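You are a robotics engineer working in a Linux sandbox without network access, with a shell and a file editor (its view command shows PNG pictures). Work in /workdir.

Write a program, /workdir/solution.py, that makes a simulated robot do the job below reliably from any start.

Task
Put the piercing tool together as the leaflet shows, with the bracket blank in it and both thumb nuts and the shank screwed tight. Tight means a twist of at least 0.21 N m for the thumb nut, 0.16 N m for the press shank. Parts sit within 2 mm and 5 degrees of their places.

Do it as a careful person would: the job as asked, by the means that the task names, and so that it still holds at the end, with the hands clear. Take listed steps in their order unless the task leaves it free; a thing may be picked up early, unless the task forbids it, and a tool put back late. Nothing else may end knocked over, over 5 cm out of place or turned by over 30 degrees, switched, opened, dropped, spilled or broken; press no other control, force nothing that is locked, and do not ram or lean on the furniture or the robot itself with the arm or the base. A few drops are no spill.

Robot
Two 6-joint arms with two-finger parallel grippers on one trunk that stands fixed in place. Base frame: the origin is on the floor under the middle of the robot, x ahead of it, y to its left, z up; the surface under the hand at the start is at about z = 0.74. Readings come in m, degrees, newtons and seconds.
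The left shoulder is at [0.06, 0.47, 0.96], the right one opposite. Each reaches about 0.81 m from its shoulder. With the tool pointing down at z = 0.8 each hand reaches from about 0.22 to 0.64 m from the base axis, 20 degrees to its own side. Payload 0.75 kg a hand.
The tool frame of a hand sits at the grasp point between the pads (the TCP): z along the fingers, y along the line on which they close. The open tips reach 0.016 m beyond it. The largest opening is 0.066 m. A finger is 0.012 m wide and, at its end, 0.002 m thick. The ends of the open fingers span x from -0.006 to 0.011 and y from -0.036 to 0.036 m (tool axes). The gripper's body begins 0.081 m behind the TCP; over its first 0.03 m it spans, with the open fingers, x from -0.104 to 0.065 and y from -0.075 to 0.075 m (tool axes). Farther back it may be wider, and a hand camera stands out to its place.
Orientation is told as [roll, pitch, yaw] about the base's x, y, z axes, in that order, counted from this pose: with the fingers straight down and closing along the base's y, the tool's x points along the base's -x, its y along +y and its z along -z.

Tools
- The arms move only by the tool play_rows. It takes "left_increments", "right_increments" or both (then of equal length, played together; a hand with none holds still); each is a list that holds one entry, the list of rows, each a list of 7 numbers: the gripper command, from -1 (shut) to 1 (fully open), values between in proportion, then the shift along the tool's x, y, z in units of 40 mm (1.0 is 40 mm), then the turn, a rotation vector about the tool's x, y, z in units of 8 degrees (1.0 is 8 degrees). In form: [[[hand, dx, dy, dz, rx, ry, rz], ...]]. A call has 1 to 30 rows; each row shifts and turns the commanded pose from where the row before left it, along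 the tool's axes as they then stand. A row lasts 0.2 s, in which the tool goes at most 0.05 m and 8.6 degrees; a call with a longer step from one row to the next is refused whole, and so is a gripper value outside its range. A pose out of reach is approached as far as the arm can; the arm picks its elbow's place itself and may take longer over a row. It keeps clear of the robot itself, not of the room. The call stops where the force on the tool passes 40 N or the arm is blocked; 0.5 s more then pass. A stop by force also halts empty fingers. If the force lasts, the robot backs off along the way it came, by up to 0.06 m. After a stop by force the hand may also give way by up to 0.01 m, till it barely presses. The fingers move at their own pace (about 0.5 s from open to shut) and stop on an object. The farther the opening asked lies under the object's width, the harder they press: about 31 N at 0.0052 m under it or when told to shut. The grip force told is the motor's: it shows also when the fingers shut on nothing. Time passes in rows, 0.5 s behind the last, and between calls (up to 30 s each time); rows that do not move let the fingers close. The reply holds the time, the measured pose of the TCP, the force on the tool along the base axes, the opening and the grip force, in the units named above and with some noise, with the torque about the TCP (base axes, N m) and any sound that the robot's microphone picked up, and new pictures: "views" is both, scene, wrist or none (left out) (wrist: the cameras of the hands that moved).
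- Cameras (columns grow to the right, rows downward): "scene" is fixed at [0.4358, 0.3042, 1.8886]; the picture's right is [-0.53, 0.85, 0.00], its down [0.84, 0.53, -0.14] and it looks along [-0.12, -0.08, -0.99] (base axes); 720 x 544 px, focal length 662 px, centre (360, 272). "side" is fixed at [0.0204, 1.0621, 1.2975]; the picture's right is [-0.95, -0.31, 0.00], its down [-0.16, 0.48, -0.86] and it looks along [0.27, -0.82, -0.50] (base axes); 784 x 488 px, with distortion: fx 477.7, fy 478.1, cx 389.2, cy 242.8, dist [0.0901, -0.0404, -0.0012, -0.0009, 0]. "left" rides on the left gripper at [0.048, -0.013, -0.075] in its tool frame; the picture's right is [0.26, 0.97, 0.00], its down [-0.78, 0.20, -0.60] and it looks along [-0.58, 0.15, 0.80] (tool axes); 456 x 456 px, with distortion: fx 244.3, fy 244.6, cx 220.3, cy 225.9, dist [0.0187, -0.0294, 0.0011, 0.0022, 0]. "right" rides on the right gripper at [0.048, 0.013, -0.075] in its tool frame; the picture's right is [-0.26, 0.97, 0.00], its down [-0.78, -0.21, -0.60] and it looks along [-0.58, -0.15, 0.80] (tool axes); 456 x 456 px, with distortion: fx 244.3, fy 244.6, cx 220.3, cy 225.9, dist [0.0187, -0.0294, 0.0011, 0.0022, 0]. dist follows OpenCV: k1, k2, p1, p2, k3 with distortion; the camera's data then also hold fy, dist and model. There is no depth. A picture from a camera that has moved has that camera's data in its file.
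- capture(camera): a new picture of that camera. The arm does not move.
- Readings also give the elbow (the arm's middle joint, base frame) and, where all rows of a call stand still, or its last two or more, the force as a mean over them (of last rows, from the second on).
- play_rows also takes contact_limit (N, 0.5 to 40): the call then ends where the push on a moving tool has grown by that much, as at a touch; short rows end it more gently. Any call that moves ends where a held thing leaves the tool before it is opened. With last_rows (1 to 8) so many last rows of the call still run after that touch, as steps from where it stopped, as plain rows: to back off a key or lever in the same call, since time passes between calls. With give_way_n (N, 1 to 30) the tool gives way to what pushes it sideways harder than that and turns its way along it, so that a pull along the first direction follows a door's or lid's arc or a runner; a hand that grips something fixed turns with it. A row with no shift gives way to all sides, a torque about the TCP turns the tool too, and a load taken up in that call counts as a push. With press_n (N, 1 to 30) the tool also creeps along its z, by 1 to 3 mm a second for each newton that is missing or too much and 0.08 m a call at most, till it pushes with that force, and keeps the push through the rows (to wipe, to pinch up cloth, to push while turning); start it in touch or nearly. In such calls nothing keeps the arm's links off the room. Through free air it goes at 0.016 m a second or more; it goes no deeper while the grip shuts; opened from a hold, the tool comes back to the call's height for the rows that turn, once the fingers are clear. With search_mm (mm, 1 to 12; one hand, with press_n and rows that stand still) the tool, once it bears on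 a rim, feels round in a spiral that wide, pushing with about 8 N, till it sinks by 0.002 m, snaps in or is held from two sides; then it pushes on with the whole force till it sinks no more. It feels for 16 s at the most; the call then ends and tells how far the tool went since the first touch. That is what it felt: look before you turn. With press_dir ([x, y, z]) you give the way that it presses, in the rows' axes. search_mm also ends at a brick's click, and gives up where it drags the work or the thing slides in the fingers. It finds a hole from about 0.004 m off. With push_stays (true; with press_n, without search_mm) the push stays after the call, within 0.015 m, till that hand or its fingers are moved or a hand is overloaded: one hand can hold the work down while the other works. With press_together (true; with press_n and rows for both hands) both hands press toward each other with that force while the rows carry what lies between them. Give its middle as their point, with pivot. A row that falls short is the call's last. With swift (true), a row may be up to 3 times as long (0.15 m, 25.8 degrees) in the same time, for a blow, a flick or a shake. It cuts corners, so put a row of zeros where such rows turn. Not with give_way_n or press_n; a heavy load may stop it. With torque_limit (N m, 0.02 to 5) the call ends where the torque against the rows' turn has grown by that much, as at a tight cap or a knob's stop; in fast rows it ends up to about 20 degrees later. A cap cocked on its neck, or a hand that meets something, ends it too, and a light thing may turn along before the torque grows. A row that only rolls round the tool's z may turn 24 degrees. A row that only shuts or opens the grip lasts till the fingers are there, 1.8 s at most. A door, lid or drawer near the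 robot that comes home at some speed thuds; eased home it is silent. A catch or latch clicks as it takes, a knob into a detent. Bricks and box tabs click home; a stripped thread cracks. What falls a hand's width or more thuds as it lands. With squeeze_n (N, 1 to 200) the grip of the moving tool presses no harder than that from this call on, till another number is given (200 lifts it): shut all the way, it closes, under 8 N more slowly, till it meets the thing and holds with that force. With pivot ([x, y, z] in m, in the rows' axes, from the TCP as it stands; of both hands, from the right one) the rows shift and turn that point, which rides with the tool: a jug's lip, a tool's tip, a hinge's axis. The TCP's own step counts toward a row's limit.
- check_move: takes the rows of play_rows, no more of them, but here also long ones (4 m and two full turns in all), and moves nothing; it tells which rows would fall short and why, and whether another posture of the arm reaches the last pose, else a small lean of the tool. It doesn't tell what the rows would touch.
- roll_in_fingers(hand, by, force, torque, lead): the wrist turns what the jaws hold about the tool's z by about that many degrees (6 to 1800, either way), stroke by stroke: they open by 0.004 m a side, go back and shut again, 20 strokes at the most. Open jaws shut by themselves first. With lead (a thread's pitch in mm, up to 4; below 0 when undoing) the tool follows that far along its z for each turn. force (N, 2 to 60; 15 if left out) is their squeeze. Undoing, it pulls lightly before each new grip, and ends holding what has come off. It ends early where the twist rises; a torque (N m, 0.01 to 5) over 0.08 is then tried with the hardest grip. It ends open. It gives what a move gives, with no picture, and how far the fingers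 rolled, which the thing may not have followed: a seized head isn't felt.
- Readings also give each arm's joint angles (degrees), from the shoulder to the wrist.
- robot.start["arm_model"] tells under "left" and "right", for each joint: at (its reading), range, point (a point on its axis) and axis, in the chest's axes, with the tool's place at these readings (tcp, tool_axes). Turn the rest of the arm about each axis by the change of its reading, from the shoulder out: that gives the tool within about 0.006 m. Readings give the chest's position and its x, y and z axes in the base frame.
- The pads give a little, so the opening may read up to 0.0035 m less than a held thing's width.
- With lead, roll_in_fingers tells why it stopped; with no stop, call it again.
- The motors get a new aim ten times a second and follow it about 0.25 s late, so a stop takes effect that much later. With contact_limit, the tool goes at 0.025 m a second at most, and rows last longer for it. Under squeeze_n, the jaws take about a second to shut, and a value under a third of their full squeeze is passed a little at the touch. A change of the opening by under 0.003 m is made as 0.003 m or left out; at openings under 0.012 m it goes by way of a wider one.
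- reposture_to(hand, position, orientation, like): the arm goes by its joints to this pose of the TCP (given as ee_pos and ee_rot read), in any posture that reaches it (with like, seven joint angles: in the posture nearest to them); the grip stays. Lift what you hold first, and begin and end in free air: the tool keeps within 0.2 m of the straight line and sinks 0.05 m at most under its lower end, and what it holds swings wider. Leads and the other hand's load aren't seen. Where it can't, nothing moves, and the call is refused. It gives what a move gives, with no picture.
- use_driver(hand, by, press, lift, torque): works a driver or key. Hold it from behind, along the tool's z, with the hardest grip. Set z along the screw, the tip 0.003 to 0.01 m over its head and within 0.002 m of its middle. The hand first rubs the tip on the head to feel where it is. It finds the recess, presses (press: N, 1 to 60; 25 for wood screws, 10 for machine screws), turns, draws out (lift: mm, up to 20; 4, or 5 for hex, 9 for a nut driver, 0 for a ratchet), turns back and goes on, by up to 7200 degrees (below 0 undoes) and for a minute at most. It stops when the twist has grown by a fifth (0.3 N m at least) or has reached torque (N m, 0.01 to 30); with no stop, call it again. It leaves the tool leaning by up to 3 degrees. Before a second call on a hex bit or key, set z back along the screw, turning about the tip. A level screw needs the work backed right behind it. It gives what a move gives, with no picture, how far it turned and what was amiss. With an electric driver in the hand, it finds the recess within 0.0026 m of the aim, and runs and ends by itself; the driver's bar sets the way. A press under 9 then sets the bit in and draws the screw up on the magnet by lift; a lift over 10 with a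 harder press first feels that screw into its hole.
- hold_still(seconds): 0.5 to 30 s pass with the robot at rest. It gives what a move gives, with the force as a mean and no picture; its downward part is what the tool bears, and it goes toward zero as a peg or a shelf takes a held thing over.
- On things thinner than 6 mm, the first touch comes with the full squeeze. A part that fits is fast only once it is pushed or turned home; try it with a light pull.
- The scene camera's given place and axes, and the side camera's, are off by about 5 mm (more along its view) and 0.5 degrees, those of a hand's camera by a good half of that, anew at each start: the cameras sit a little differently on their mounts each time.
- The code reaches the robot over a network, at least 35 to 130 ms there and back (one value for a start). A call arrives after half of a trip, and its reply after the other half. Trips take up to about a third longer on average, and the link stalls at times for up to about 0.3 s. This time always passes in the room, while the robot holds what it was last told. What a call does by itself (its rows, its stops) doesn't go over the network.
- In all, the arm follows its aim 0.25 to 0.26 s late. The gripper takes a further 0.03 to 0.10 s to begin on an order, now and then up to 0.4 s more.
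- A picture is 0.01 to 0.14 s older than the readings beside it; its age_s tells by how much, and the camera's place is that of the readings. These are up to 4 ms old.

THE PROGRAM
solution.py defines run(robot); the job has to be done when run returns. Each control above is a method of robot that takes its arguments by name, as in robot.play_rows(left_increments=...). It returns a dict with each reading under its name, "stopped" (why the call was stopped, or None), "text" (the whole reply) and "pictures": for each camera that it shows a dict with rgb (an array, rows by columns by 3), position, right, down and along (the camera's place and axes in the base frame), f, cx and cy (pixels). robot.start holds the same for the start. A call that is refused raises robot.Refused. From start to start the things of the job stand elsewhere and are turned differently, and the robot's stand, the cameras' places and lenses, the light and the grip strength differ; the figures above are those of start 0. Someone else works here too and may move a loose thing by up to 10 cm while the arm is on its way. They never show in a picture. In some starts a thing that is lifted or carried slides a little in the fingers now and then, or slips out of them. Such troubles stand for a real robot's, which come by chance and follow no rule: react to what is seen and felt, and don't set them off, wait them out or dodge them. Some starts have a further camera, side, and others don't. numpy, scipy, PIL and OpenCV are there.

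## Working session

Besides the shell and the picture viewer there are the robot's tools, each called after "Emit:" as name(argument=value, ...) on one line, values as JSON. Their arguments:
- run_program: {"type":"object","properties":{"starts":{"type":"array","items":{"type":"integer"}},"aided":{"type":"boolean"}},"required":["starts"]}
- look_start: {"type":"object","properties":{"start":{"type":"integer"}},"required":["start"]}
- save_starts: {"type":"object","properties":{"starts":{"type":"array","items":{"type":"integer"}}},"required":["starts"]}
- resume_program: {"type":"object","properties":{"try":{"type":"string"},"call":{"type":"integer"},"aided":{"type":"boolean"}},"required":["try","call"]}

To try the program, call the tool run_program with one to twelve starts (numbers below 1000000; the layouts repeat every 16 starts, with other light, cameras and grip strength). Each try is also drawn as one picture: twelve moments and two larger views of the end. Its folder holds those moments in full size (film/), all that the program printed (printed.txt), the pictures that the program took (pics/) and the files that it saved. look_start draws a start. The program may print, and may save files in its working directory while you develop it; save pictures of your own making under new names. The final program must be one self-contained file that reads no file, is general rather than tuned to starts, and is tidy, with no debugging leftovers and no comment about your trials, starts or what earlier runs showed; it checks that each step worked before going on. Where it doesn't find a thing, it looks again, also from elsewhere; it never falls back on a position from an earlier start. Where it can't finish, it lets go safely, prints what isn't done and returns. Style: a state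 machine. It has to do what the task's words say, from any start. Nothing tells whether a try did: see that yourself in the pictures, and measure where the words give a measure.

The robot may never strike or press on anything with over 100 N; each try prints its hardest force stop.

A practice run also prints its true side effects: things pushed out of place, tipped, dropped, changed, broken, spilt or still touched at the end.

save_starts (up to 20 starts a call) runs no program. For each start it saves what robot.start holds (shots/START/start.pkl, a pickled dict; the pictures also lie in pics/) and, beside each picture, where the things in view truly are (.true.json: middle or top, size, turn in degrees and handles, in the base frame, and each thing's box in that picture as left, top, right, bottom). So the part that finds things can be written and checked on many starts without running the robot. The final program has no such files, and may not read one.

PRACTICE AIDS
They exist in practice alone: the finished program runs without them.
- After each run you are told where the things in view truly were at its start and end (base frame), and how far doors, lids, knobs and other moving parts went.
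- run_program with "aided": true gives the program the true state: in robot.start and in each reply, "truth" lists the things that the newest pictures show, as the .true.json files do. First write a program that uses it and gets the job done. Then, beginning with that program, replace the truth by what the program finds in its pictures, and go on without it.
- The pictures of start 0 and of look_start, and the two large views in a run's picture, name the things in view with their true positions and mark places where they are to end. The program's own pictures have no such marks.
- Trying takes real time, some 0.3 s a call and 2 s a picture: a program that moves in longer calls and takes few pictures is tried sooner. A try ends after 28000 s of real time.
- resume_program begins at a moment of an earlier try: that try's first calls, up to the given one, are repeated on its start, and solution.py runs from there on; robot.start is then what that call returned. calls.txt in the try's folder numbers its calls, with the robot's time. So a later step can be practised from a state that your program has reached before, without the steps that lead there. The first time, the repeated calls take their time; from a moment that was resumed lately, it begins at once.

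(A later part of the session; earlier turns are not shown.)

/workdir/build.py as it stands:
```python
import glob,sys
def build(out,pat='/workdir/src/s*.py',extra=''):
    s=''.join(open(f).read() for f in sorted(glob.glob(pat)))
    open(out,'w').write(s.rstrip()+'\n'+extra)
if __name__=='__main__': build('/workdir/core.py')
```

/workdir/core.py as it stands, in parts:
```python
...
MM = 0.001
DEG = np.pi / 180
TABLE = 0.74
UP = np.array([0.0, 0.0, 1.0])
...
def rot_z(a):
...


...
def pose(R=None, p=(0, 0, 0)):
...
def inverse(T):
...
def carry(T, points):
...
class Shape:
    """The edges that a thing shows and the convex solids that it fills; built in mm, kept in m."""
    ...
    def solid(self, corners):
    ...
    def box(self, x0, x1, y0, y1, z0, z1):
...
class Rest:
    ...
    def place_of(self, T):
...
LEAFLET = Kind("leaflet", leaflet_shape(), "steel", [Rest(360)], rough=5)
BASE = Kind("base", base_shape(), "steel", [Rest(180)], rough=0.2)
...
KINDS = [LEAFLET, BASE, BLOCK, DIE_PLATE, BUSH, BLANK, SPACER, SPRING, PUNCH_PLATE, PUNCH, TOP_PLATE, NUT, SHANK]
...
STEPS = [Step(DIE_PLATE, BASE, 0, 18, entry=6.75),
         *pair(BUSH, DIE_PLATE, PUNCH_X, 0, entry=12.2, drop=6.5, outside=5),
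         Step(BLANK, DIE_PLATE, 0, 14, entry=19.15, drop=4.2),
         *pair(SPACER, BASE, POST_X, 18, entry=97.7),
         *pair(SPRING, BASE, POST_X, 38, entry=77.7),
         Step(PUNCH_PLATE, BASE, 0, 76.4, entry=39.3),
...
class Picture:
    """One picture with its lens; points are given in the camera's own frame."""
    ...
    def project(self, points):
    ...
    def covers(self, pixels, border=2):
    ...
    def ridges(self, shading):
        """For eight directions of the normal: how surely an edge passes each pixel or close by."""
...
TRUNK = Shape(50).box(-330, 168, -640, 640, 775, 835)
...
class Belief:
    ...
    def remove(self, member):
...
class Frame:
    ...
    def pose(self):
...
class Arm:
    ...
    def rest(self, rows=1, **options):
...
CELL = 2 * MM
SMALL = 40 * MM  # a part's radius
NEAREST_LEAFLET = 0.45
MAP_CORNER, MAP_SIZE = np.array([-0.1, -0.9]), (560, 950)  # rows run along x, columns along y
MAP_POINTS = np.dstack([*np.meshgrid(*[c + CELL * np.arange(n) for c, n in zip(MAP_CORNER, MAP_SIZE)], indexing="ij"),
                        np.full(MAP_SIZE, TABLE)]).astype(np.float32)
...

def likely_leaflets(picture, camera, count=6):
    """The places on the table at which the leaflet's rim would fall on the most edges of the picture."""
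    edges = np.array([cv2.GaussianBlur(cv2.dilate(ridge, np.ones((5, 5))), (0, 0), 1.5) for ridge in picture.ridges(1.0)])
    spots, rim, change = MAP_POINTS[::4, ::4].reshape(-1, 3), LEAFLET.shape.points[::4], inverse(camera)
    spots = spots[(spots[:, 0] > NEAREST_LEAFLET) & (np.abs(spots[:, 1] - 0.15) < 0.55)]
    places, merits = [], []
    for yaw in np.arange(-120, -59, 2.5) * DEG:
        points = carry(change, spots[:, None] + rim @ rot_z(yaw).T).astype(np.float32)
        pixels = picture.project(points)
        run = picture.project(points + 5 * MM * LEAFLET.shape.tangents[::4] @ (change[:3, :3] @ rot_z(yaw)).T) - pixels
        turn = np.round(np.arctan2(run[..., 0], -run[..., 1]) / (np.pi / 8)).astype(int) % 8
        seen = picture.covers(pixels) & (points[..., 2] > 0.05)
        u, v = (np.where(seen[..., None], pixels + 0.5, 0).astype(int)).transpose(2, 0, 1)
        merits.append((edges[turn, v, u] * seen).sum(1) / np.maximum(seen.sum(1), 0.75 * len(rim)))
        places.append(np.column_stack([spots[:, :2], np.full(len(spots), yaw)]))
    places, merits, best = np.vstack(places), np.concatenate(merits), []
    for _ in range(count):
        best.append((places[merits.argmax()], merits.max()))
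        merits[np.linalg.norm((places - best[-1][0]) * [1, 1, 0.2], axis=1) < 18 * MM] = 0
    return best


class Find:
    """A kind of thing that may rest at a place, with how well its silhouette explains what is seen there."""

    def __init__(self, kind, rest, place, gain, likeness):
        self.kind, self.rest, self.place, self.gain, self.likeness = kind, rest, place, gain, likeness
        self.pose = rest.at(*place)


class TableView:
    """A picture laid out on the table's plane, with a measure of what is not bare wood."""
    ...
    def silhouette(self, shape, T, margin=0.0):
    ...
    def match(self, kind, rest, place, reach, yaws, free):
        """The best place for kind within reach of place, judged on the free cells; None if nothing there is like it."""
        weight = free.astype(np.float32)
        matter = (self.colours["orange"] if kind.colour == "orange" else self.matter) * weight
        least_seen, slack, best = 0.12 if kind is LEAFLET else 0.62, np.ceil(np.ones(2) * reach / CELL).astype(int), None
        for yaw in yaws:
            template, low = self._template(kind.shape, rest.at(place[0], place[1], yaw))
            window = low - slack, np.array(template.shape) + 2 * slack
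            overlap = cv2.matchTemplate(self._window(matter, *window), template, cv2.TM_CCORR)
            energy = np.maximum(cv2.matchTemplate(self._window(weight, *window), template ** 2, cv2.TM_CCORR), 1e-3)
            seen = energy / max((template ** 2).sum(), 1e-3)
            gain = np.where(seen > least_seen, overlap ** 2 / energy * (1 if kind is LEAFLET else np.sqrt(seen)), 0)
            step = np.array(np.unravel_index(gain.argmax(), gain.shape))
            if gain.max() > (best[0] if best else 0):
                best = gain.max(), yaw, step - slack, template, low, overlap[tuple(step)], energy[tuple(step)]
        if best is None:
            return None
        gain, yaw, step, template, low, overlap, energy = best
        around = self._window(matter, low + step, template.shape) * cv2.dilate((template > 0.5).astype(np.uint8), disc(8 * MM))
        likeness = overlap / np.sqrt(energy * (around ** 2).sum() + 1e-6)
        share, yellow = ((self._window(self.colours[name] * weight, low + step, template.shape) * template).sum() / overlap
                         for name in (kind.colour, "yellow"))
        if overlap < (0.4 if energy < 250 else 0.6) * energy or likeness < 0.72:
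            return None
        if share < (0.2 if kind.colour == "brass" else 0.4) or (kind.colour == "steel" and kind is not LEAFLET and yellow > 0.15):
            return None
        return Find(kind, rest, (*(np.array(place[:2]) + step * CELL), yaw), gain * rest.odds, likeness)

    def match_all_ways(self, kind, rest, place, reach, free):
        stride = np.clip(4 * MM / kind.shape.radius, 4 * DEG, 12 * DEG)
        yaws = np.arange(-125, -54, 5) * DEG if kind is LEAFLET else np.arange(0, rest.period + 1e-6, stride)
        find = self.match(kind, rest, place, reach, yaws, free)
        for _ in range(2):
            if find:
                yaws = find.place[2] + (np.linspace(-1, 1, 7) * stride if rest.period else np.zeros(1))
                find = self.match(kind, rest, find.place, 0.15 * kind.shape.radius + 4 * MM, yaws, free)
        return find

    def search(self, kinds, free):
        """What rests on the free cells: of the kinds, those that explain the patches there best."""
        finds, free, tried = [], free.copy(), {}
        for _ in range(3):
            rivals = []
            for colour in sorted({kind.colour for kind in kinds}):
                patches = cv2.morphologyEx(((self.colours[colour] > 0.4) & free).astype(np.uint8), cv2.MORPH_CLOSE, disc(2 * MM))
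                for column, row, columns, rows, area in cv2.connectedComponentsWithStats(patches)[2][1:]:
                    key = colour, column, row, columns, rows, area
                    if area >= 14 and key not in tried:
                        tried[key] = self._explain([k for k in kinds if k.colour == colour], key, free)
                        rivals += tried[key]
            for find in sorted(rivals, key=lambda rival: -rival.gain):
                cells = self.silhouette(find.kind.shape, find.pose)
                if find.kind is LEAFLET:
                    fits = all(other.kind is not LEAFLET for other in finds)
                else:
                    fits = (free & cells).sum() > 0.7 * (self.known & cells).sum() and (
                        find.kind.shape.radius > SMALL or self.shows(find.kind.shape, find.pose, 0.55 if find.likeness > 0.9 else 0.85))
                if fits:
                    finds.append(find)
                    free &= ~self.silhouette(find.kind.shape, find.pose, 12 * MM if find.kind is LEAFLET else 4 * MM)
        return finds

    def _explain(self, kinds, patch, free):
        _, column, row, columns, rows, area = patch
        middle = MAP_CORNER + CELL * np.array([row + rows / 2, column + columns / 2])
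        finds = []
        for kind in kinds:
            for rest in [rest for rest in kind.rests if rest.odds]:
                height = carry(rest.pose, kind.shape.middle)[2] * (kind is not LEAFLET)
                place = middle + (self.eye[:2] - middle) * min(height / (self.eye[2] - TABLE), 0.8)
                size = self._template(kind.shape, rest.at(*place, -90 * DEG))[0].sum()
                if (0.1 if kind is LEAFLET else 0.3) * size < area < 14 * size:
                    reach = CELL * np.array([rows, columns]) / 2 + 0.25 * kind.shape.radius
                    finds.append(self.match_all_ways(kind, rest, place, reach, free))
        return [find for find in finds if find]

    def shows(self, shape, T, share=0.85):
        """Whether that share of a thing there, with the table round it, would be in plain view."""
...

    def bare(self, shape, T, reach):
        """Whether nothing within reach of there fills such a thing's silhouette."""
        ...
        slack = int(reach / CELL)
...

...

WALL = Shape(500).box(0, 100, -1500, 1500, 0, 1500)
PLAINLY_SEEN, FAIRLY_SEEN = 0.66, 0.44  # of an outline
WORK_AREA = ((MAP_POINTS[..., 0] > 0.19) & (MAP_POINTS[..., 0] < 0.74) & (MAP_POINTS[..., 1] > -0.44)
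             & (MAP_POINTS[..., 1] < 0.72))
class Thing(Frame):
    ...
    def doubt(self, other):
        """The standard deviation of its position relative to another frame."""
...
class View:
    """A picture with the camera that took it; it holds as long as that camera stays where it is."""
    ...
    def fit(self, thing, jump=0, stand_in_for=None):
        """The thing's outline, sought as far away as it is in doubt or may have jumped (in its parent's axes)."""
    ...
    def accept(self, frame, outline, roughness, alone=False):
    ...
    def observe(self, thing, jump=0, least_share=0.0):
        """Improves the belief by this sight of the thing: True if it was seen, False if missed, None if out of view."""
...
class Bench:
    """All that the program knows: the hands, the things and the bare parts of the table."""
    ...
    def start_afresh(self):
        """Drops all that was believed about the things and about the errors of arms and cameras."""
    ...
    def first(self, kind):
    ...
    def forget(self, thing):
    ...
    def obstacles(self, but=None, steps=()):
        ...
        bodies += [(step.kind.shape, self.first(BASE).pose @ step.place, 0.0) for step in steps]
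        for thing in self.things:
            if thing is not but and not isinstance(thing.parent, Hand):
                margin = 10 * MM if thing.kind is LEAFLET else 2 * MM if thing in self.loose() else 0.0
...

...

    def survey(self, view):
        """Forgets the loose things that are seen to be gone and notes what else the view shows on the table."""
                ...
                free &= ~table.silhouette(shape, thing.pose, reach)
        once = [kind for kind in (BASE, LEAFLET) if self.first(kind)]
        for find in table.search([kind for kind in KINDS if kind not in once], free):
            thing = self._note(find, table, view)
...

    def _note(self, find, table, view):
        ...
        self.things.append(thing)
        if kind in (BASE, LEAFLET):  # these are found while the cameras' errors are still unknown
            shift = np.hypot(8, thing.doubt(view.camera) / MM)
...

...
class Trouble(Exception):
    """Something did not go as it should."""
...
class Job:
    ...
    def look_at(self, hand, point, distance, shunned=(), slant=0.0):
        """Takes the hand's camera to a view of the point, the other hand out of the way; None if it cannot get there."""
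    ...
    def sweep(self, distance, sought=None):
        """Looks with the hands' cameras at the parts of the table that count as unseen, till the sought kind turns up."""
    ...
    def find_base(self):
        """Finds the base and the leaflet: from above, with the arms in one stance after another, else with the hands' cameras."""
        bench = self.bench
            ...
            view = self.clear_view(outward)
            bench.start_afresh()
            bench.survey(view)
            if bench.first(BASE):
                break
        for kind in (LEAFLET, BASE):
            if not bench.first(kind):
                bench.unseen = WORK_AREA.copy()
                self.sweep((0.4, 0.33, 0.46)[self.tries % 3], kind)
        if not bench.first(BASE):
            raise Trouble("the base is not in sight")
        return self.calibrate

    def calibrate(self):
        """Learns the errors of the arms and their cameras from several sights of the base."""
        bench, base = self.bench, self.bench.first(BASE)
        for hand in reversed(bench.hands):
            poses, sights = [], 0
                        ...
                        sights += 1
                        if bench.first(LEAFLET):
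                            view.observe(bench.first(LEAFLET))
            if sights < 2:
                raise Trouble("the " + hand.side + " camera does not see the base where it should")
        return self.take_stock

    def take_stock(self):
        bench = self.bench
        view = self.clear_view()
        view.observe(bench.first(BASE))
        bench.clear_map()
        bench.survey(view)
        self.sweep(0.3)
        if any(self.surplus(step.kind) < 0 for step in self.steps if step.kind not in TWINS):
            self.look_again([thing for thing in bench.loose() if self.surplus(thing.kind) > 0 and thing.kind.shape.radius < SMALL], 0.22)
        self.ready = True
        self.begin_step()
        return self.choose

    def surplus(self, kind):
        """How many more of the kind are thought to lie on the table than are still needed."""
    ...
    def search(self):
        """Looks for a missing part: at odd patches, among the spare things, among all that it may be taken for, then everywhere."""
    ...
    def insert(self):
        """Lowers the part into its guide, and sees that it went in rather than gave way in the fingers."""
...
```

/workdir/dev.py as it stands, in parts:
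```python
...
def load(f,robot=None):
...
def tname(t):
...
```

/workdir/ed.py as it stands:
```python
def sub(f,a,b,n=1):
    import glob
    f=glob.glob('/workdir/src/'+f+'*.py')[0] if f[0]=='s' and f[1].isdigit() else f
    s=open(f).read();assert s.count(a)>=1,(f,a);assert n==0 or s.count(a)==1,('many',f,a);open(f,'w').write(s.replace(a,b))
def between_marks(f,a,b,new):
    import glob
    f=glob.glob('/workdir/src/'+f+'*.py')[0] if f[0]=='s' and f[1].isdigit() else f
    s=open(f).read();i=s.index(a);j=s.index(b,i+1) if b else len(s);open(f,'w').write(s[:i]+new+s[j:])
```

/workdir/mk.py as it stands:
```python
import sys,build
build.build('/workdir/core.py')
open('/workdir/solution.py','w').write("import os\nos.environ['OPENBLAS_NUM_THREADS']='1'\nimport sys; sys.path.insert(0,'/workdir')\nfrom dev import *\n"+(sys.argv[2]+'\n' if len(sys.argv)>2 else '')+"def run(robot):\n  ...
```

View /workdir/v/a.png

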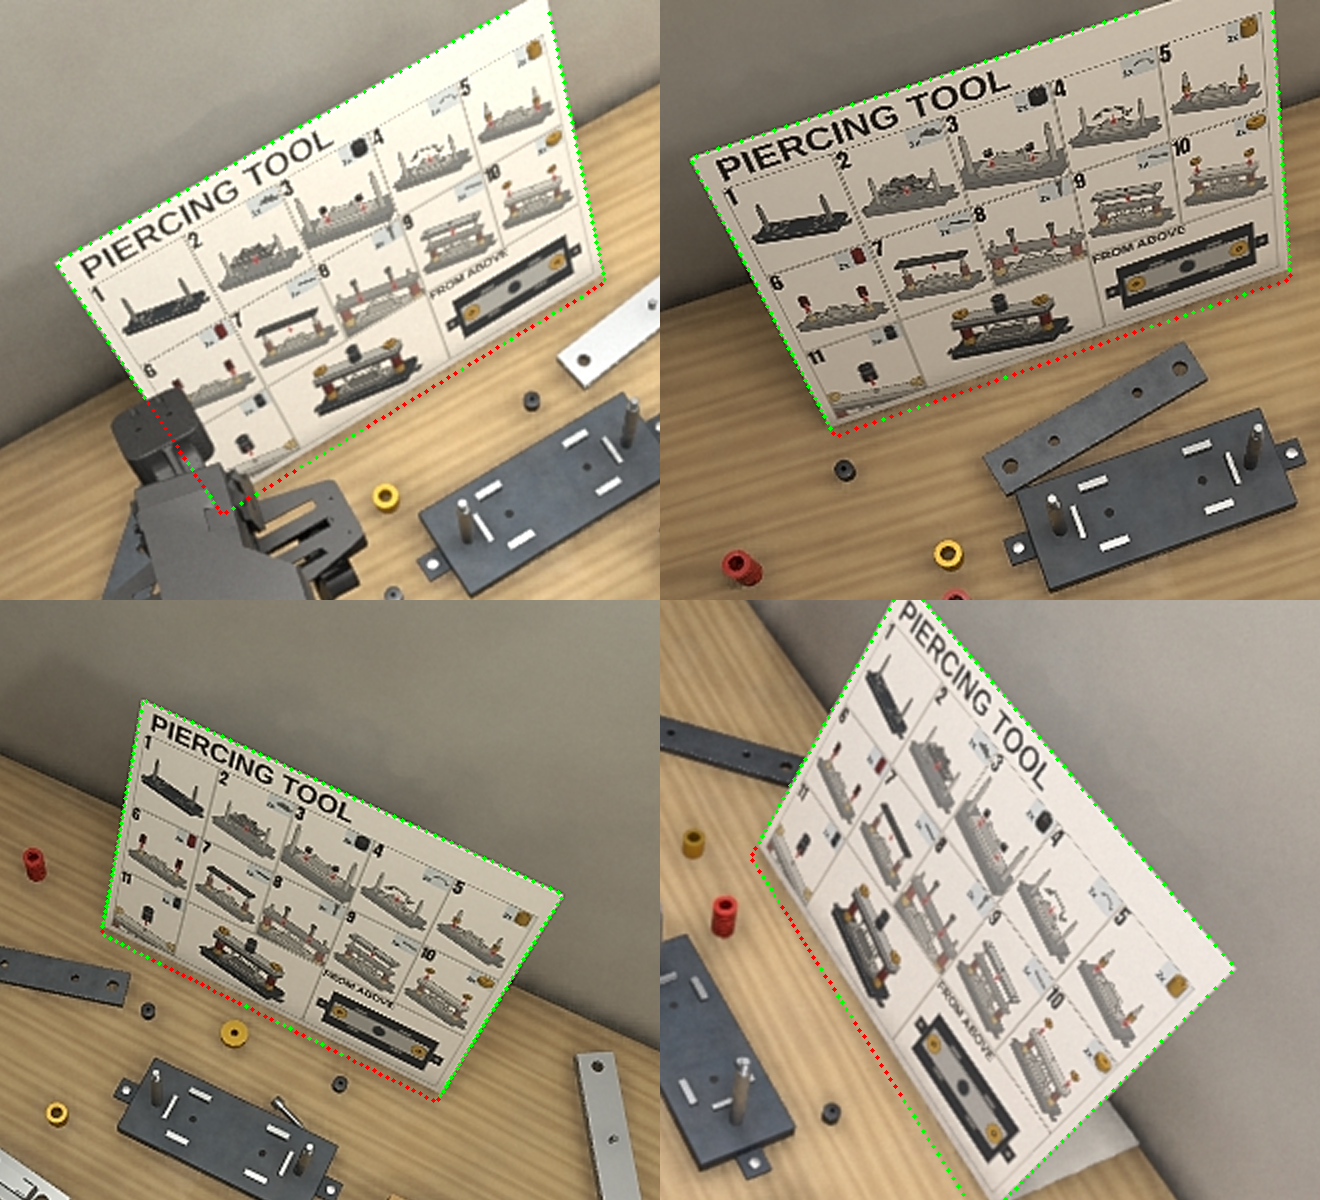

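```bash
cd /workdir && cat > /tmp/e3.py <<'E'
import sys,re; sys.path.insert(0,'/workdir')
from ed import sub
s=open('/workdir/src/s50_table.py').read()
a=s.index('def likely_leaflets');b=s.index('class Find:')
s=s[:a]+'''def likely_leaflets(picture, camera):
    """The few places on the far part of the table at which the leaflet's rim would fall on the most edges of the picture."""
    edges = np.array([cv2.GaussianBlur(cv2.dilate(ridge, np.ones((5, 5))), (0, 0), 1.5) for ridge in picture.ridges(1.0)])
    rim, tangents, change = LEAFLET.shape.points[::4], LEAFLET.shape.tangents[::4], inverse(camera)
    spots = MAP_POINTS[::4, ::4].reshape(-1, 3)
    spots = spots[(spots[:, 0] > 0.5) & (np.abs(spots[:, 1] - 0.15) < 0.55)]
    places, merits = [], []
    for yaw in np.arange(-120, -59, 2.5) * DEG:
        points = carry(change, spots[:, None] + rim @ rot_z(yaw).T).astype(np.float32)
        pixels = picture.project(points)
        run = picture.project(points + 5 * MM * tangents @ (change[:3, :3] @ rot_z(yaw)).T) - pixels
        turn = np.round(np.arctan2(run[..., 0], -run[..., 1]) / (np.pi / 8)).astype(int) % 8
        seen = picture.covers(pixels) & (points[..., 2] > 0.05)
        u, v = np.where(seen[..., None], pixels + 0.5, 0).astype(int).transpose(2, 0, 1)
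        merits.append((edges[turn, v, u] * seen).sum(1) / np.maximum(seen.sum(1), 0.75 * len(rim)))
        places.append(np.column_stack([spots[:, :2], np.full(len(spots), yaw)]))
    places, merits = np.vstack(places), np.concatenate(merits)
    for _ in range(6):
        best = places[merits.argmax()]
        merits[np.linalg.norm((places - best) * [1, 1, 0.2], axis=1) < 18 * MM] = -1
        yield best


'''+s[b:]
s=s.replace('NEAREST_LEAFLET = 0.45\n','')
open('/workdir/src/s50_table.py','w').write(s)
sub('s50','''        least_seen, slack, best = 0.12 if kind is LEAFLET else 0.62, np.ceil(np.ones(2) * reach / CELL).astype(int), None
''','''        slack, best = np.ceil(np.ones(2) * reach / CELL).astype(int), None
''')
sub('s50','''np.where(seen > least_seen, overlap ** 2 / energy * (1 if kind is LEAFLET else np.sqrt(seen)), 0)''','''np.where(seen > 0.62, overlap ** 2 / energy * np.sqrt(seen), 0)''')
sub('s50','''(kind.colour == "steel" and kind is not LEAFLET and yellow > 0.15)''','''(kind.colour == "steel" and yellow > 0.15)''')
sub('s50','''        yaws = np.arange(-125, -54, 5) * DEG if kind is LEAFLET else np.arange(0, rest.period + 1e-6, stride)
        find = self.match(kind, rest, place, reach, yaws, free)
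''','''        find = self.match(kind, rest, place, reach, np.arange(0, rest.period + 1e-6, stride), free)
''')
sub('s50','''                if find.kind is LEAFLET:
                    fits = all(other.kind is not LEAFLET for other in finds)
                else:
                    fits = (free & cells).sum() > 0.7 * (self.known & cells).sum() and (
                        find.kind.shape.radius > SMALL or self.shows(find.kind.shape, find.pose, 0.55 if find.likeness > 0.9 else 0.85))
                if fits:
                    finds.append(find)
                    free &= ~self.silhouette(find.kind.shape, find.pose, 12 * MM if find.kind is LEAFLET else 4 * MM)
''','''                if (free & cells).sum() > 0.7 * (self.known & cells).sum() and (
                        find.kind.shape.radius > SMALL or self.shows(find.kind.shape, find.pose, 0.55 if find.likeness > 0.9 else 0.85)):
                    finds.append(find)
                    free &= ~self.silhouette(find.kind.shape, find.pose, 4 * MM)
''')
sub('s50','''kind.shape.middle)[2] * (kind is not LEAFLET)''','''kind.shape.middle)[2]''')
sub('s50','''if (0.1 if kind is LEAFLET else 0.3) * size < area''','''if 0.3 * size < area''')
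sub('s50','''    def bare(self, shape, T, reach):''','''    def shows_wood_through(self, shape, T):
        cells = self.silhouette(shape, T) & self.in_sight
        return (cells & self.wood).sum() > 0.15 * cells.sum()

    def bare(self, shape, T, reach):''')
sub('s60','''WALL = Shape(500).box(0, 100, -1500, 1500, 0, 1500)
''','''WALL = Shape(500).box(0, 100, -1500, 1500, 0, 1500)
ANY_LEAFLET = Shape(500).solid([(x, y, z) for x, z in ((460, 0), (580, 300), (1000, 300), (1000, 0)) for y in (-1500, 1500)])
''')
sub('s60','''        for thing in self.things:
            if thing is not but and''','''        if not self.first(LEAFLET):  # it may stand anywhere on the far part of the table
            bodies.append((ANY_LEAFLET, pose(p=TABLE * UP), 0.0))
        for thing in self.things:
            if thing is not but and''')
sub('s60','''    def survey(self, view):''','''    def watch_leaflet(self, view):
        """Sees better where the leaflet stands, or seeks it if that is not known; returns whether it was seen."""
        if self.first(LEAFLET):
            return bool(view.observe(self.first(LEAFLET)))
        table, rivals = TableView(view.picture, view.camera.pose, []), []
        for place in likely_leaflets(view.picture, view.camera.pose):
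            rival = Thing(self.room, LEAFLET, LEAFLET.rests[0], place, 10, 2)
            outline = not table.shows_wood_through(LEAFLET.shape, rival.pose) and view.fit(rival)
            self.belief.remove(rival)
            if outline and outline.share > PLAINLY_SEEN and len(outline.points) > 0.55 * len(LEAFLET.shape.points):
                rivals.append((outline.merit, place, outline))
        if rivals:
            _, place, outline = max(rivals, key=lambda rival: rival[0])
            self.things.append(Thing(self.room, LEAFLET, LEAFLET.rests[0], place, 10, 2))
            view.accept(self.things[-1], outline, LEAFLET.roughness, alone=True)
        return bool(rivals)

    def survey(self, view):''')
sub('s60','''        once = [kind for kind in (BASE, LEAFLET) if self.first(kind)]
        for find in table.search([kind for kind in KINDS if kind not in once], free):''','''        unsought = (LEAFLET, BASE) if self.first(BASE) else (LEAFLET,)
        for find in table.search([kind for kind in KINDS if kind not in unsought], free):''')
sub('s60','''        if kind in (BASE, LEAFLET):  # these are found while the cameras' errors are still unknown''','''        if kind is BASE:  # it is found while the cameras' errors are still unknown''')
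sub('s80','''        """Finds the base and the leaflet: from above, with the arms in one stance after another, else with the hands' cameras."""''','''        """Finds the base: from above, with the arms in one stance after another, else with the hands' cameras."""''')
sub('s80','''            bench.start_afresh()
            bench.survey(view)
            if bench.first(BASE):
                break
        for kind in (LEAFLET, BASE):
            if not bench.first(kind):
                bench.unseen = WORK_AREA.copy()
                self.sweep((0.4, 0.33, 0.46)[self.tries % 3], kind)
        if not bench.first(BASE):
''','''            bench.start_afresh()
            bench.watch_leaflet(view)
            bench.survey(view)
            if bench.first(BASE):
                return self.calibrate
        bench.unseen = WORK_AREA.copy()
        self.sweep((0.4, 0.33, 0.46)[self.tries % 3], BASE)
        if not bench.first(BASE):
''')
sub('s80','''        bench, base = self.bench, self.bench.first(BASE)
        for hand in reversed(bench.hands):''','''        bench, base, leaflet_seen = self.bench, self.bench.first(BASE), False
        for hand in reversed(bench.hands):''')
sub('s80','''                        if bench.first(LEAFLET):
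                            view.observe(bench.first(LEAFLET))
''','''                        leaflet_seen |= bench.watch_leaflet(view)
''')
sub('s80','''see the base where it should")
        return self.take_stock
''','''see the base where it should")
        return self.take_stock if leaflet_seen else self.find_leaflet

    def find_leaflet(self):
        """Looks for the leaflet along the far part of the table: no hand may go there before it is known where it stands."""
        bench = self.bench
        if bench.first(LEAFLET):
            bench.forget(bench.first(LEAFLET))
        for aside in (0, 0.15, -0.15, 0.3, -0.3):
            point = bench.first(BASE).middle + [0.18, aside, 0.03]
            view = self.look_at(bench.hands[0 if point[1] > 0 else 1], point, 0.4 + 0.03 * (self.tries % 3), slant=50 * DEG)
            if view and bench.watch_leaflet(view):
                return self.take_stock
        raise Trouble("the leaflet is not in sight")
''')
E
python /tmp/e3.py; grep -n "LEAFLET" src/*.py | cut -c1-150
cat > t_leaf.py <<'E'
import os; os.environ['OPENBLAS_NUM_THREADS']='1'
import build; build.build('core.py')
from core import *
import core,json,sys,time,pickle
from multiprocessing import Pool
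cv2.setNumThreads(1)
TRUE={0:(.613,.202,-89),1:(.614,.139,-89),2:(.771,-.016,-89),3:(.664,.135,-89),4:(.719,.311,-90),5:(.714,.155,-90),6:(.64,.077,-92),7:(.719,.147,-91),8:(.66,.13,-92),9:(.664,.105,-90),10:(.586,.047,-89),11:(.715,.155,-90),12:(.586,.119,-80),13:(.616,.052,-89),14:(.666,-.015,-92),15:(.613,.045,-90)}
def dat(f):
    d=json.load(open(f[:-4]+'.json'));d['rgb']=cv2.imread(f)[:,:,::-1];return d
class R: pass
def one(a):
    s,f=a;r=R();r.start=pickle.load(open('shots/0/start.pkl','rb'));r.start['pictures']['scene']=dat(f)
    b=Bench(r);b.robot_bodies=lambda but=None:[(TRUNK,np.eye(4),8*MM)];v=View(b,b.scene_camera,Picture(dat(f)));t0=time.process_time()
    ok=b.watch_leaflet(v);t1=time.process_time()-t0;tr=TRUE[int(s)%16]
    if not ok: e='NOT FOUND'
    else:
        x,y,a=b.first(LEAFLET).place;e=f'{(x-tr[0])*1e3:.0f},{(y-tr[1])*1e3:.0f},{a/DEG-tr[2]:.0f}'
    b.survey(v)
    n={k:sum(t.kind is k for t in b.things) for k in KINDS};want={k:sum(q.kind is k for q in STEPS) or 1 for k in KINDS}
    return f"{s}:{e}{'' if b.first(BASE) else ' NOBASE'} +{sum(max(n[k]-want[k],0) for k in KINDS)}-{sum(max(want[k]-n[k],0) for k in KINDS)}"
if __name__=='__main__':
    F=json.load(open('first_scenes.json'));A=sorted(F.items(),key=lambda a:(int(a[0])%16,int(a[0])))
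    if len(sys.argv)>1: A=[a for a in A if a[0] in sys.argv[1:]]
    with Pool(os.cpu_count()) as p: print(' | '.join(p.map(one,A)))
E
time python t_leaf.py
```

```text
src/s27_kinds.py:89:LEAFLET = Kind("leaflet", leaflet_shape(), "steel", [Rest(360)], rough=5)
src/s27_kinds.py:114:KINDS = [LEAFLET, BASE, BLOCK, DIE_PLATE, BUSH, BLANK, SPACER, SPRING, PUNCH_PLATE, PUNCH, TOP_PLATE, NUT, SHANK]
src/s50_table.py:35:    rim, tangents, change = LEAFLET.shape.points[::4], LEAFLET.shape.tangents[::4], inverse(camera)
src/s60_bench.py:4:ANY_LEAFLET = Shape(500).solid([(x, y, z) for x, z in ((460, 0), (580, 300), (1000, 300), (1000, 0)) for y in (-1500, 1500)])
src/s60_bench.py:180:        return [thing for thing in self.things if thing.parent is self.room and thing.kind not in (BASE, LEAFLET)]
src/s60_bench.py:201:        if not self.first(LEAFLET):  # it may stand anywhere on the far part of the table
src/s60_bench.py:202:            bodies.append((ANY_LEAFLET, pose(p=TABLE * UP), 0.0))
src/s60_bench.py:205:                margin = 10 * MM if thing.kind is LEAFLET else 2 * MM if thing in self.loose() else 0.0
src/s60_bench.py:222:        if self.first(LEAFLET):
src/s60_bench.py:223:            return bool(view.observe(self.first(LEAFLET)))
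src/s60_bench.py:226:            rival = Thing(self.room, LEAFLET, LEAFLET.rests[0], place, 10, 2)
src/s60_bench.py:227:            outline = not table.shows_wood_through(LEAFLET.shape, rival.pose) and view.fit(rival)
src/s60_bench.py:229:            if outline and outline.share > PLAINLY_SEEN and len(outline.points) > 0.55 * len(LEAFLET.shape.points):
src/s60_bench.py:233:            self.things.append(Thing(self.room, LEAFLET, LEAFLET.rests[0], place, 10, 2))
src/s60_bench.py:234:            view.accept(self.things[-1], outline, LEAFLET.roughness, alone=True)
src/s60_bench.py:244:        screens += [(thing.kind.shape, thing.pose, 14 * MM if thing.kind is LEAFLET else 4 * MM)
src/s60_bench.py:254:        unsought = (LEAFLET, BASE) if self.first(BASE) else (LEAFLET,)
src/s80_job.py:75:            for kind, margin in ((BASE, 10 * MM), (LEAFLET, 15 * MM)):
src/s80_job.py:122:        if bench.first(LEAFLET):
src/s80_job.py:123:            bench.forget(bench.first(LEAFLET))
16:-16,2,0 +13-4 | 32:-1,-7,1 +1-2 | 64:5,2,0 +0-0 | 96:-6,14,0 +3-2 | 128:-10,3,0 +3-2 | 144:-2,1,-0 +2-0 | 160:-44,9,0 +2-1 | 17:5,0,0 +10-2 | 49:-12,-5,-0 +2-0 | 65:-26,7,-0 +1-1 | 97:0,1,-1 +1-0 | 129:-15,2,0 +0-0 | 145:-22,1,-1 +0-1 | 161:-15,2,0 +1-1 | 18:-6,-4,-1 NOBASE +16-3 | 34:-24,-8,-0 +7-1 | 50:-21,-10,-0 +0-0 | 98:-16,2,-0 +0-0 | 114:-12,4,-0 +0-0 | 130:-17,7,-0 +0-0 | 146:-23,1,-1 +0-0 | 162:-5,-10,-0 +3-0 | 178:-6,4,-0 +0-0 | 51:-3,5,-0 +0-0 | 67:-22,2,-1 +0-1 | 83:-17,-8,-1 +0-0 | 99:-16,12,-0 +0-0 | 131:-12,-4,-1 +0-0 | 147:-10,-3,-0 +1-1 | 163:-3,9,-1 +1-1 | 20:3,2,-0 +13-3 | 52:-19,3,-1 +1-1 | 84:-33,4,-0 +0-1 | 100:-34,5,-1 +0-1 | 132:-17,-0,-0 +0-1 | 148:-25,-2,0 +1-2 | 164:-11,-3,-1 +0-0 | 21:-22,5,0 +5-0 | 69:-14,7,0 +1-1 | 85:-6,8,0 +0-0 | 101:-22,12,-1 +1-1 | 133:-14,0,0 +1-1 | 149:-20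,12,0 +2-1 | 165:-26,-5,0 +0-0 | 22:-18,10,-0 +0-0 | 102:-23,-1,0 +1-1 | 134:-12,7,1 +2-2 | 150:-29,3,0 +3-1 | 166:-18,1,0 +0-0 | 55:-14,2,-1 +0-0 | 71:-17,-4,0 +1-1 | 103:-9,7,0 +10-0 | 119:-24,-5,-0 +5-3 | 151:-5,9,0 +4-2 | 167:-20,-5,0 +0-0 | 24:-4,17,0 +2-2 | 88:-16,-2,1 +1-1 | 120:0,3,1 +2-1 | 136:-4,-13,-0 +3-3 | 152:-30,-5,1 +1-2 | 168:-2,4,0 +2-2 | 25:4,-13,0 +0-0 | 73:-31,-4,-0 +7-2 | 89:7,2,1 +1-1 | 121:-27,2,1 +1-0 | 153:-18,-4,-0 +0-0 | 169:-25,13,0 +5-3 | 58:8,43,-0 NOBASE +7-5 | 106:-32,-3,1 +1-1 | 122:-33,3,1 +2-1 | 154:-24,-11,-0 +2-2 | 170:0,-18,0 +0-6 | 27:-6,-5,-0 +12-4 | 59:-7,-1,-0 +1-1 | 91:-11,-3,0 +0-0 | 123:-22,7,0 +3-1 | 139:-20,3,-0 +0-0 | 155:-18,15,0 +6-0 | 171:-19,-5,0 +0-0 | 28:-3,-2,-1 NOBASE +8-3 | 44:-12,9,-0 +2-4 | 60:-12,-11,0 +1-1 | 108:-4,-2,-1 +0-1 | 124:-7,-3,-0 +3-1 | 140:-5,2,-0 +0-2 | 156:-17,-5,-0 +0-1 | 172:-6,-9,-0 +1-5 | 61:-19,-1,-0 +0-0 | 125:-18,3,0 +0-0 | 141:-15,-6,-0 +7-4 | 157:-24,5,-0 +0-0 | 173:-22,-1,-1 +0-0 | 30:-16,2,-0 +11-3 | 46:-22,-7,-0 +0-0 | 126:-23,5,0 +0-0 | 142:12,0,0 +1-1 | 158:-14,-3,0 +0-0 | 174:-18,-11,0 +0-0 | 63:-20,-3,-1 +0-1 | 127:-11,-3,-1 +0-0 | 143:-28,-0,-0 +1-0 | 159:24,15,-1 +0-1 | 175:-22,-0,-0 +1-0
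real	5m14.808s
user	10m0.254s
sys	0m4.579s
```

```bash
cd /workdir && cat > /tmp/e4.py <<'E'
import sys,re; sys.path.insert(0,'/workdir')
from ed import sub
sub('s60','''        table, rivals = TableView(view.picture, view.camera.pose, []), []
''','''        table, rest, rivals = TableView(view.picture, view.camera.pose, []), LEAFLET.rests[0], []
''')
sub('s60','''            rival = Thing(self.room, LEAFLET, LEAFLET.rests[0], place, 10, 2)
''','''            rival = Thing(self.room, LEAFLET, rest, place, 10, 2)
''')
sub('s60','''                rivals.append((outline.merit, place, outline))
        if rivals:
            _, place, outline = max(rivals, key=lambda rival: rival[0])
            self.things.append(Thing(self.room, LEAFLET, LEAFLET.rests[0], place, 10, 2))
            view.accept(self.things[-1], outline, LEAFLET.roughness, alone=True)
''','''                rivals.append((outline.merit, rest.place_of(view.camera.pose @ outline.pose)))
        if rivals:
            self.things.append(Thing(self.room, LEAFLET, rest, max(rivals)[1], 15, 2))
''')
E
python /tmp/e4.py; sed -i 's/^    b.survey(v)$/    return f"{s}:{e}"/' t_leaf.py; python t_leaf.py
cat > /tmp/hook.txt <<'E'
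def stop(j,n):
    if n=='choose':
        L=j.bench.first(LEAFLET);print('LEAF',tname(L),'doubt %.0f'%(L.doubt(j.bench.room)*1e3),'BASE',tname(j.bench.first(BASE)),'surplus',[(k.name,j.surplus(k)) for k in KINDS[3:] if j.surplus(k)]);return True
E
python mk.py "until=stop" "$(cat /tmp/hook.txt)"
```

```text
16:-7,-2,0 | 32:-9,0,1 | 64:11,5,0 | 96:-1,14,0 | 128:-6,5,0 | 144:6,1,0 | 160:-6,11,0 | 17:9,1,0 | 49:3,-2,-0 | 65:-8,7,-0 | 97:22,3,-1 | 129:-12,2,0 | 145:-23,1,-0 | 161:-14,2,-0 | 18:2,-5,-1 | 34:-11,-10,0 | 50:-3,-8,-1 | 98:-6,2,-0 | 114:-8,7,-0 | 130:-1,13,-0 | 146:-14,2,-1 | 162:-1,-10,0 | 178:3,6,-0 | 51:-11,3,-0 | 67:-2,1,-1 | 83:0,-7,-1 | 99:-14,10,-0 | 131:9,-7,-1 | 147:6,-4,-0 | 163:8,10,-1 | 20:8,-1,0 | 52:-5,1,-0 | 84:-16,5,-0 | 100:-13,10,-0 | 132:6,9,-0 | 148:-17,5,-0 | 164:-2,-6,-1 | 21:-15,7,0 | 69:3,7,0 | 85:2,10,0 | 101:-12,9,-0 | 133:2,4,0 | 149:-13,14,0 | 165:-6,-4,0 | 22:-3,7,1 | 102:-1,-1,0 | 134:-1,11,1 | 150:-1,5,0 | 166:-12,-1,1 | 55:-9,3,-0 | 71:5,-11,0 | 103:-5,10,-0 | 119:7,-3,-0 | 151:10,7,0 | 167:-12,-7,0 | 24:12,22,0 | 88:7,-12,0 | 120:-6,5,1 | 136:0,-15,0 | 152:-13,-7,1 | 168:18,9,1 | 25:-3,-6,0 | 73:1,-7,0 | 89:10,1,1 | 121:-8,2,1 | 153:-13,-6,0 | 169:-8,14,0 | 58:22,46,0 | 106:-8,-5,0 | 122:-5,-3,0 | 154:3,-12,-0 | 170:6,-17,0 | 27:-0,-6,-0 | 59:11,-0,-0 | 91:4,-6,-0 | 123:-16,7,0 | 139:-20,0,-0 | 155:-5,17,0 | 171:-5,-3,0 | 28:5,4,-1 | 44:7,12,-1 | 60:-8,-8,0 | 108:22,0,-0 | 124:-1,3,-0 | 140:3,3,-0 | 156:-3,-7,-0 | 172:8,-12,-0 | 61:-1,-3,0 | 125:-11,4,0 | 141:-4,-7,-0 | 157:-20,5,-0 | 173:2,-5,-0 | 30:7,-1,-0 | 46:-8,-7,-0 | 126:-17,1,0 | 142:3,5,0 | 158:-3,-3,0 | 174:-9,-9,0 | 63:-18,-3,-1 | 127:-8,-8,-1 | 143:-2,6,0 | 159:18,20,-0 | 175:-9,-0,-0
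```

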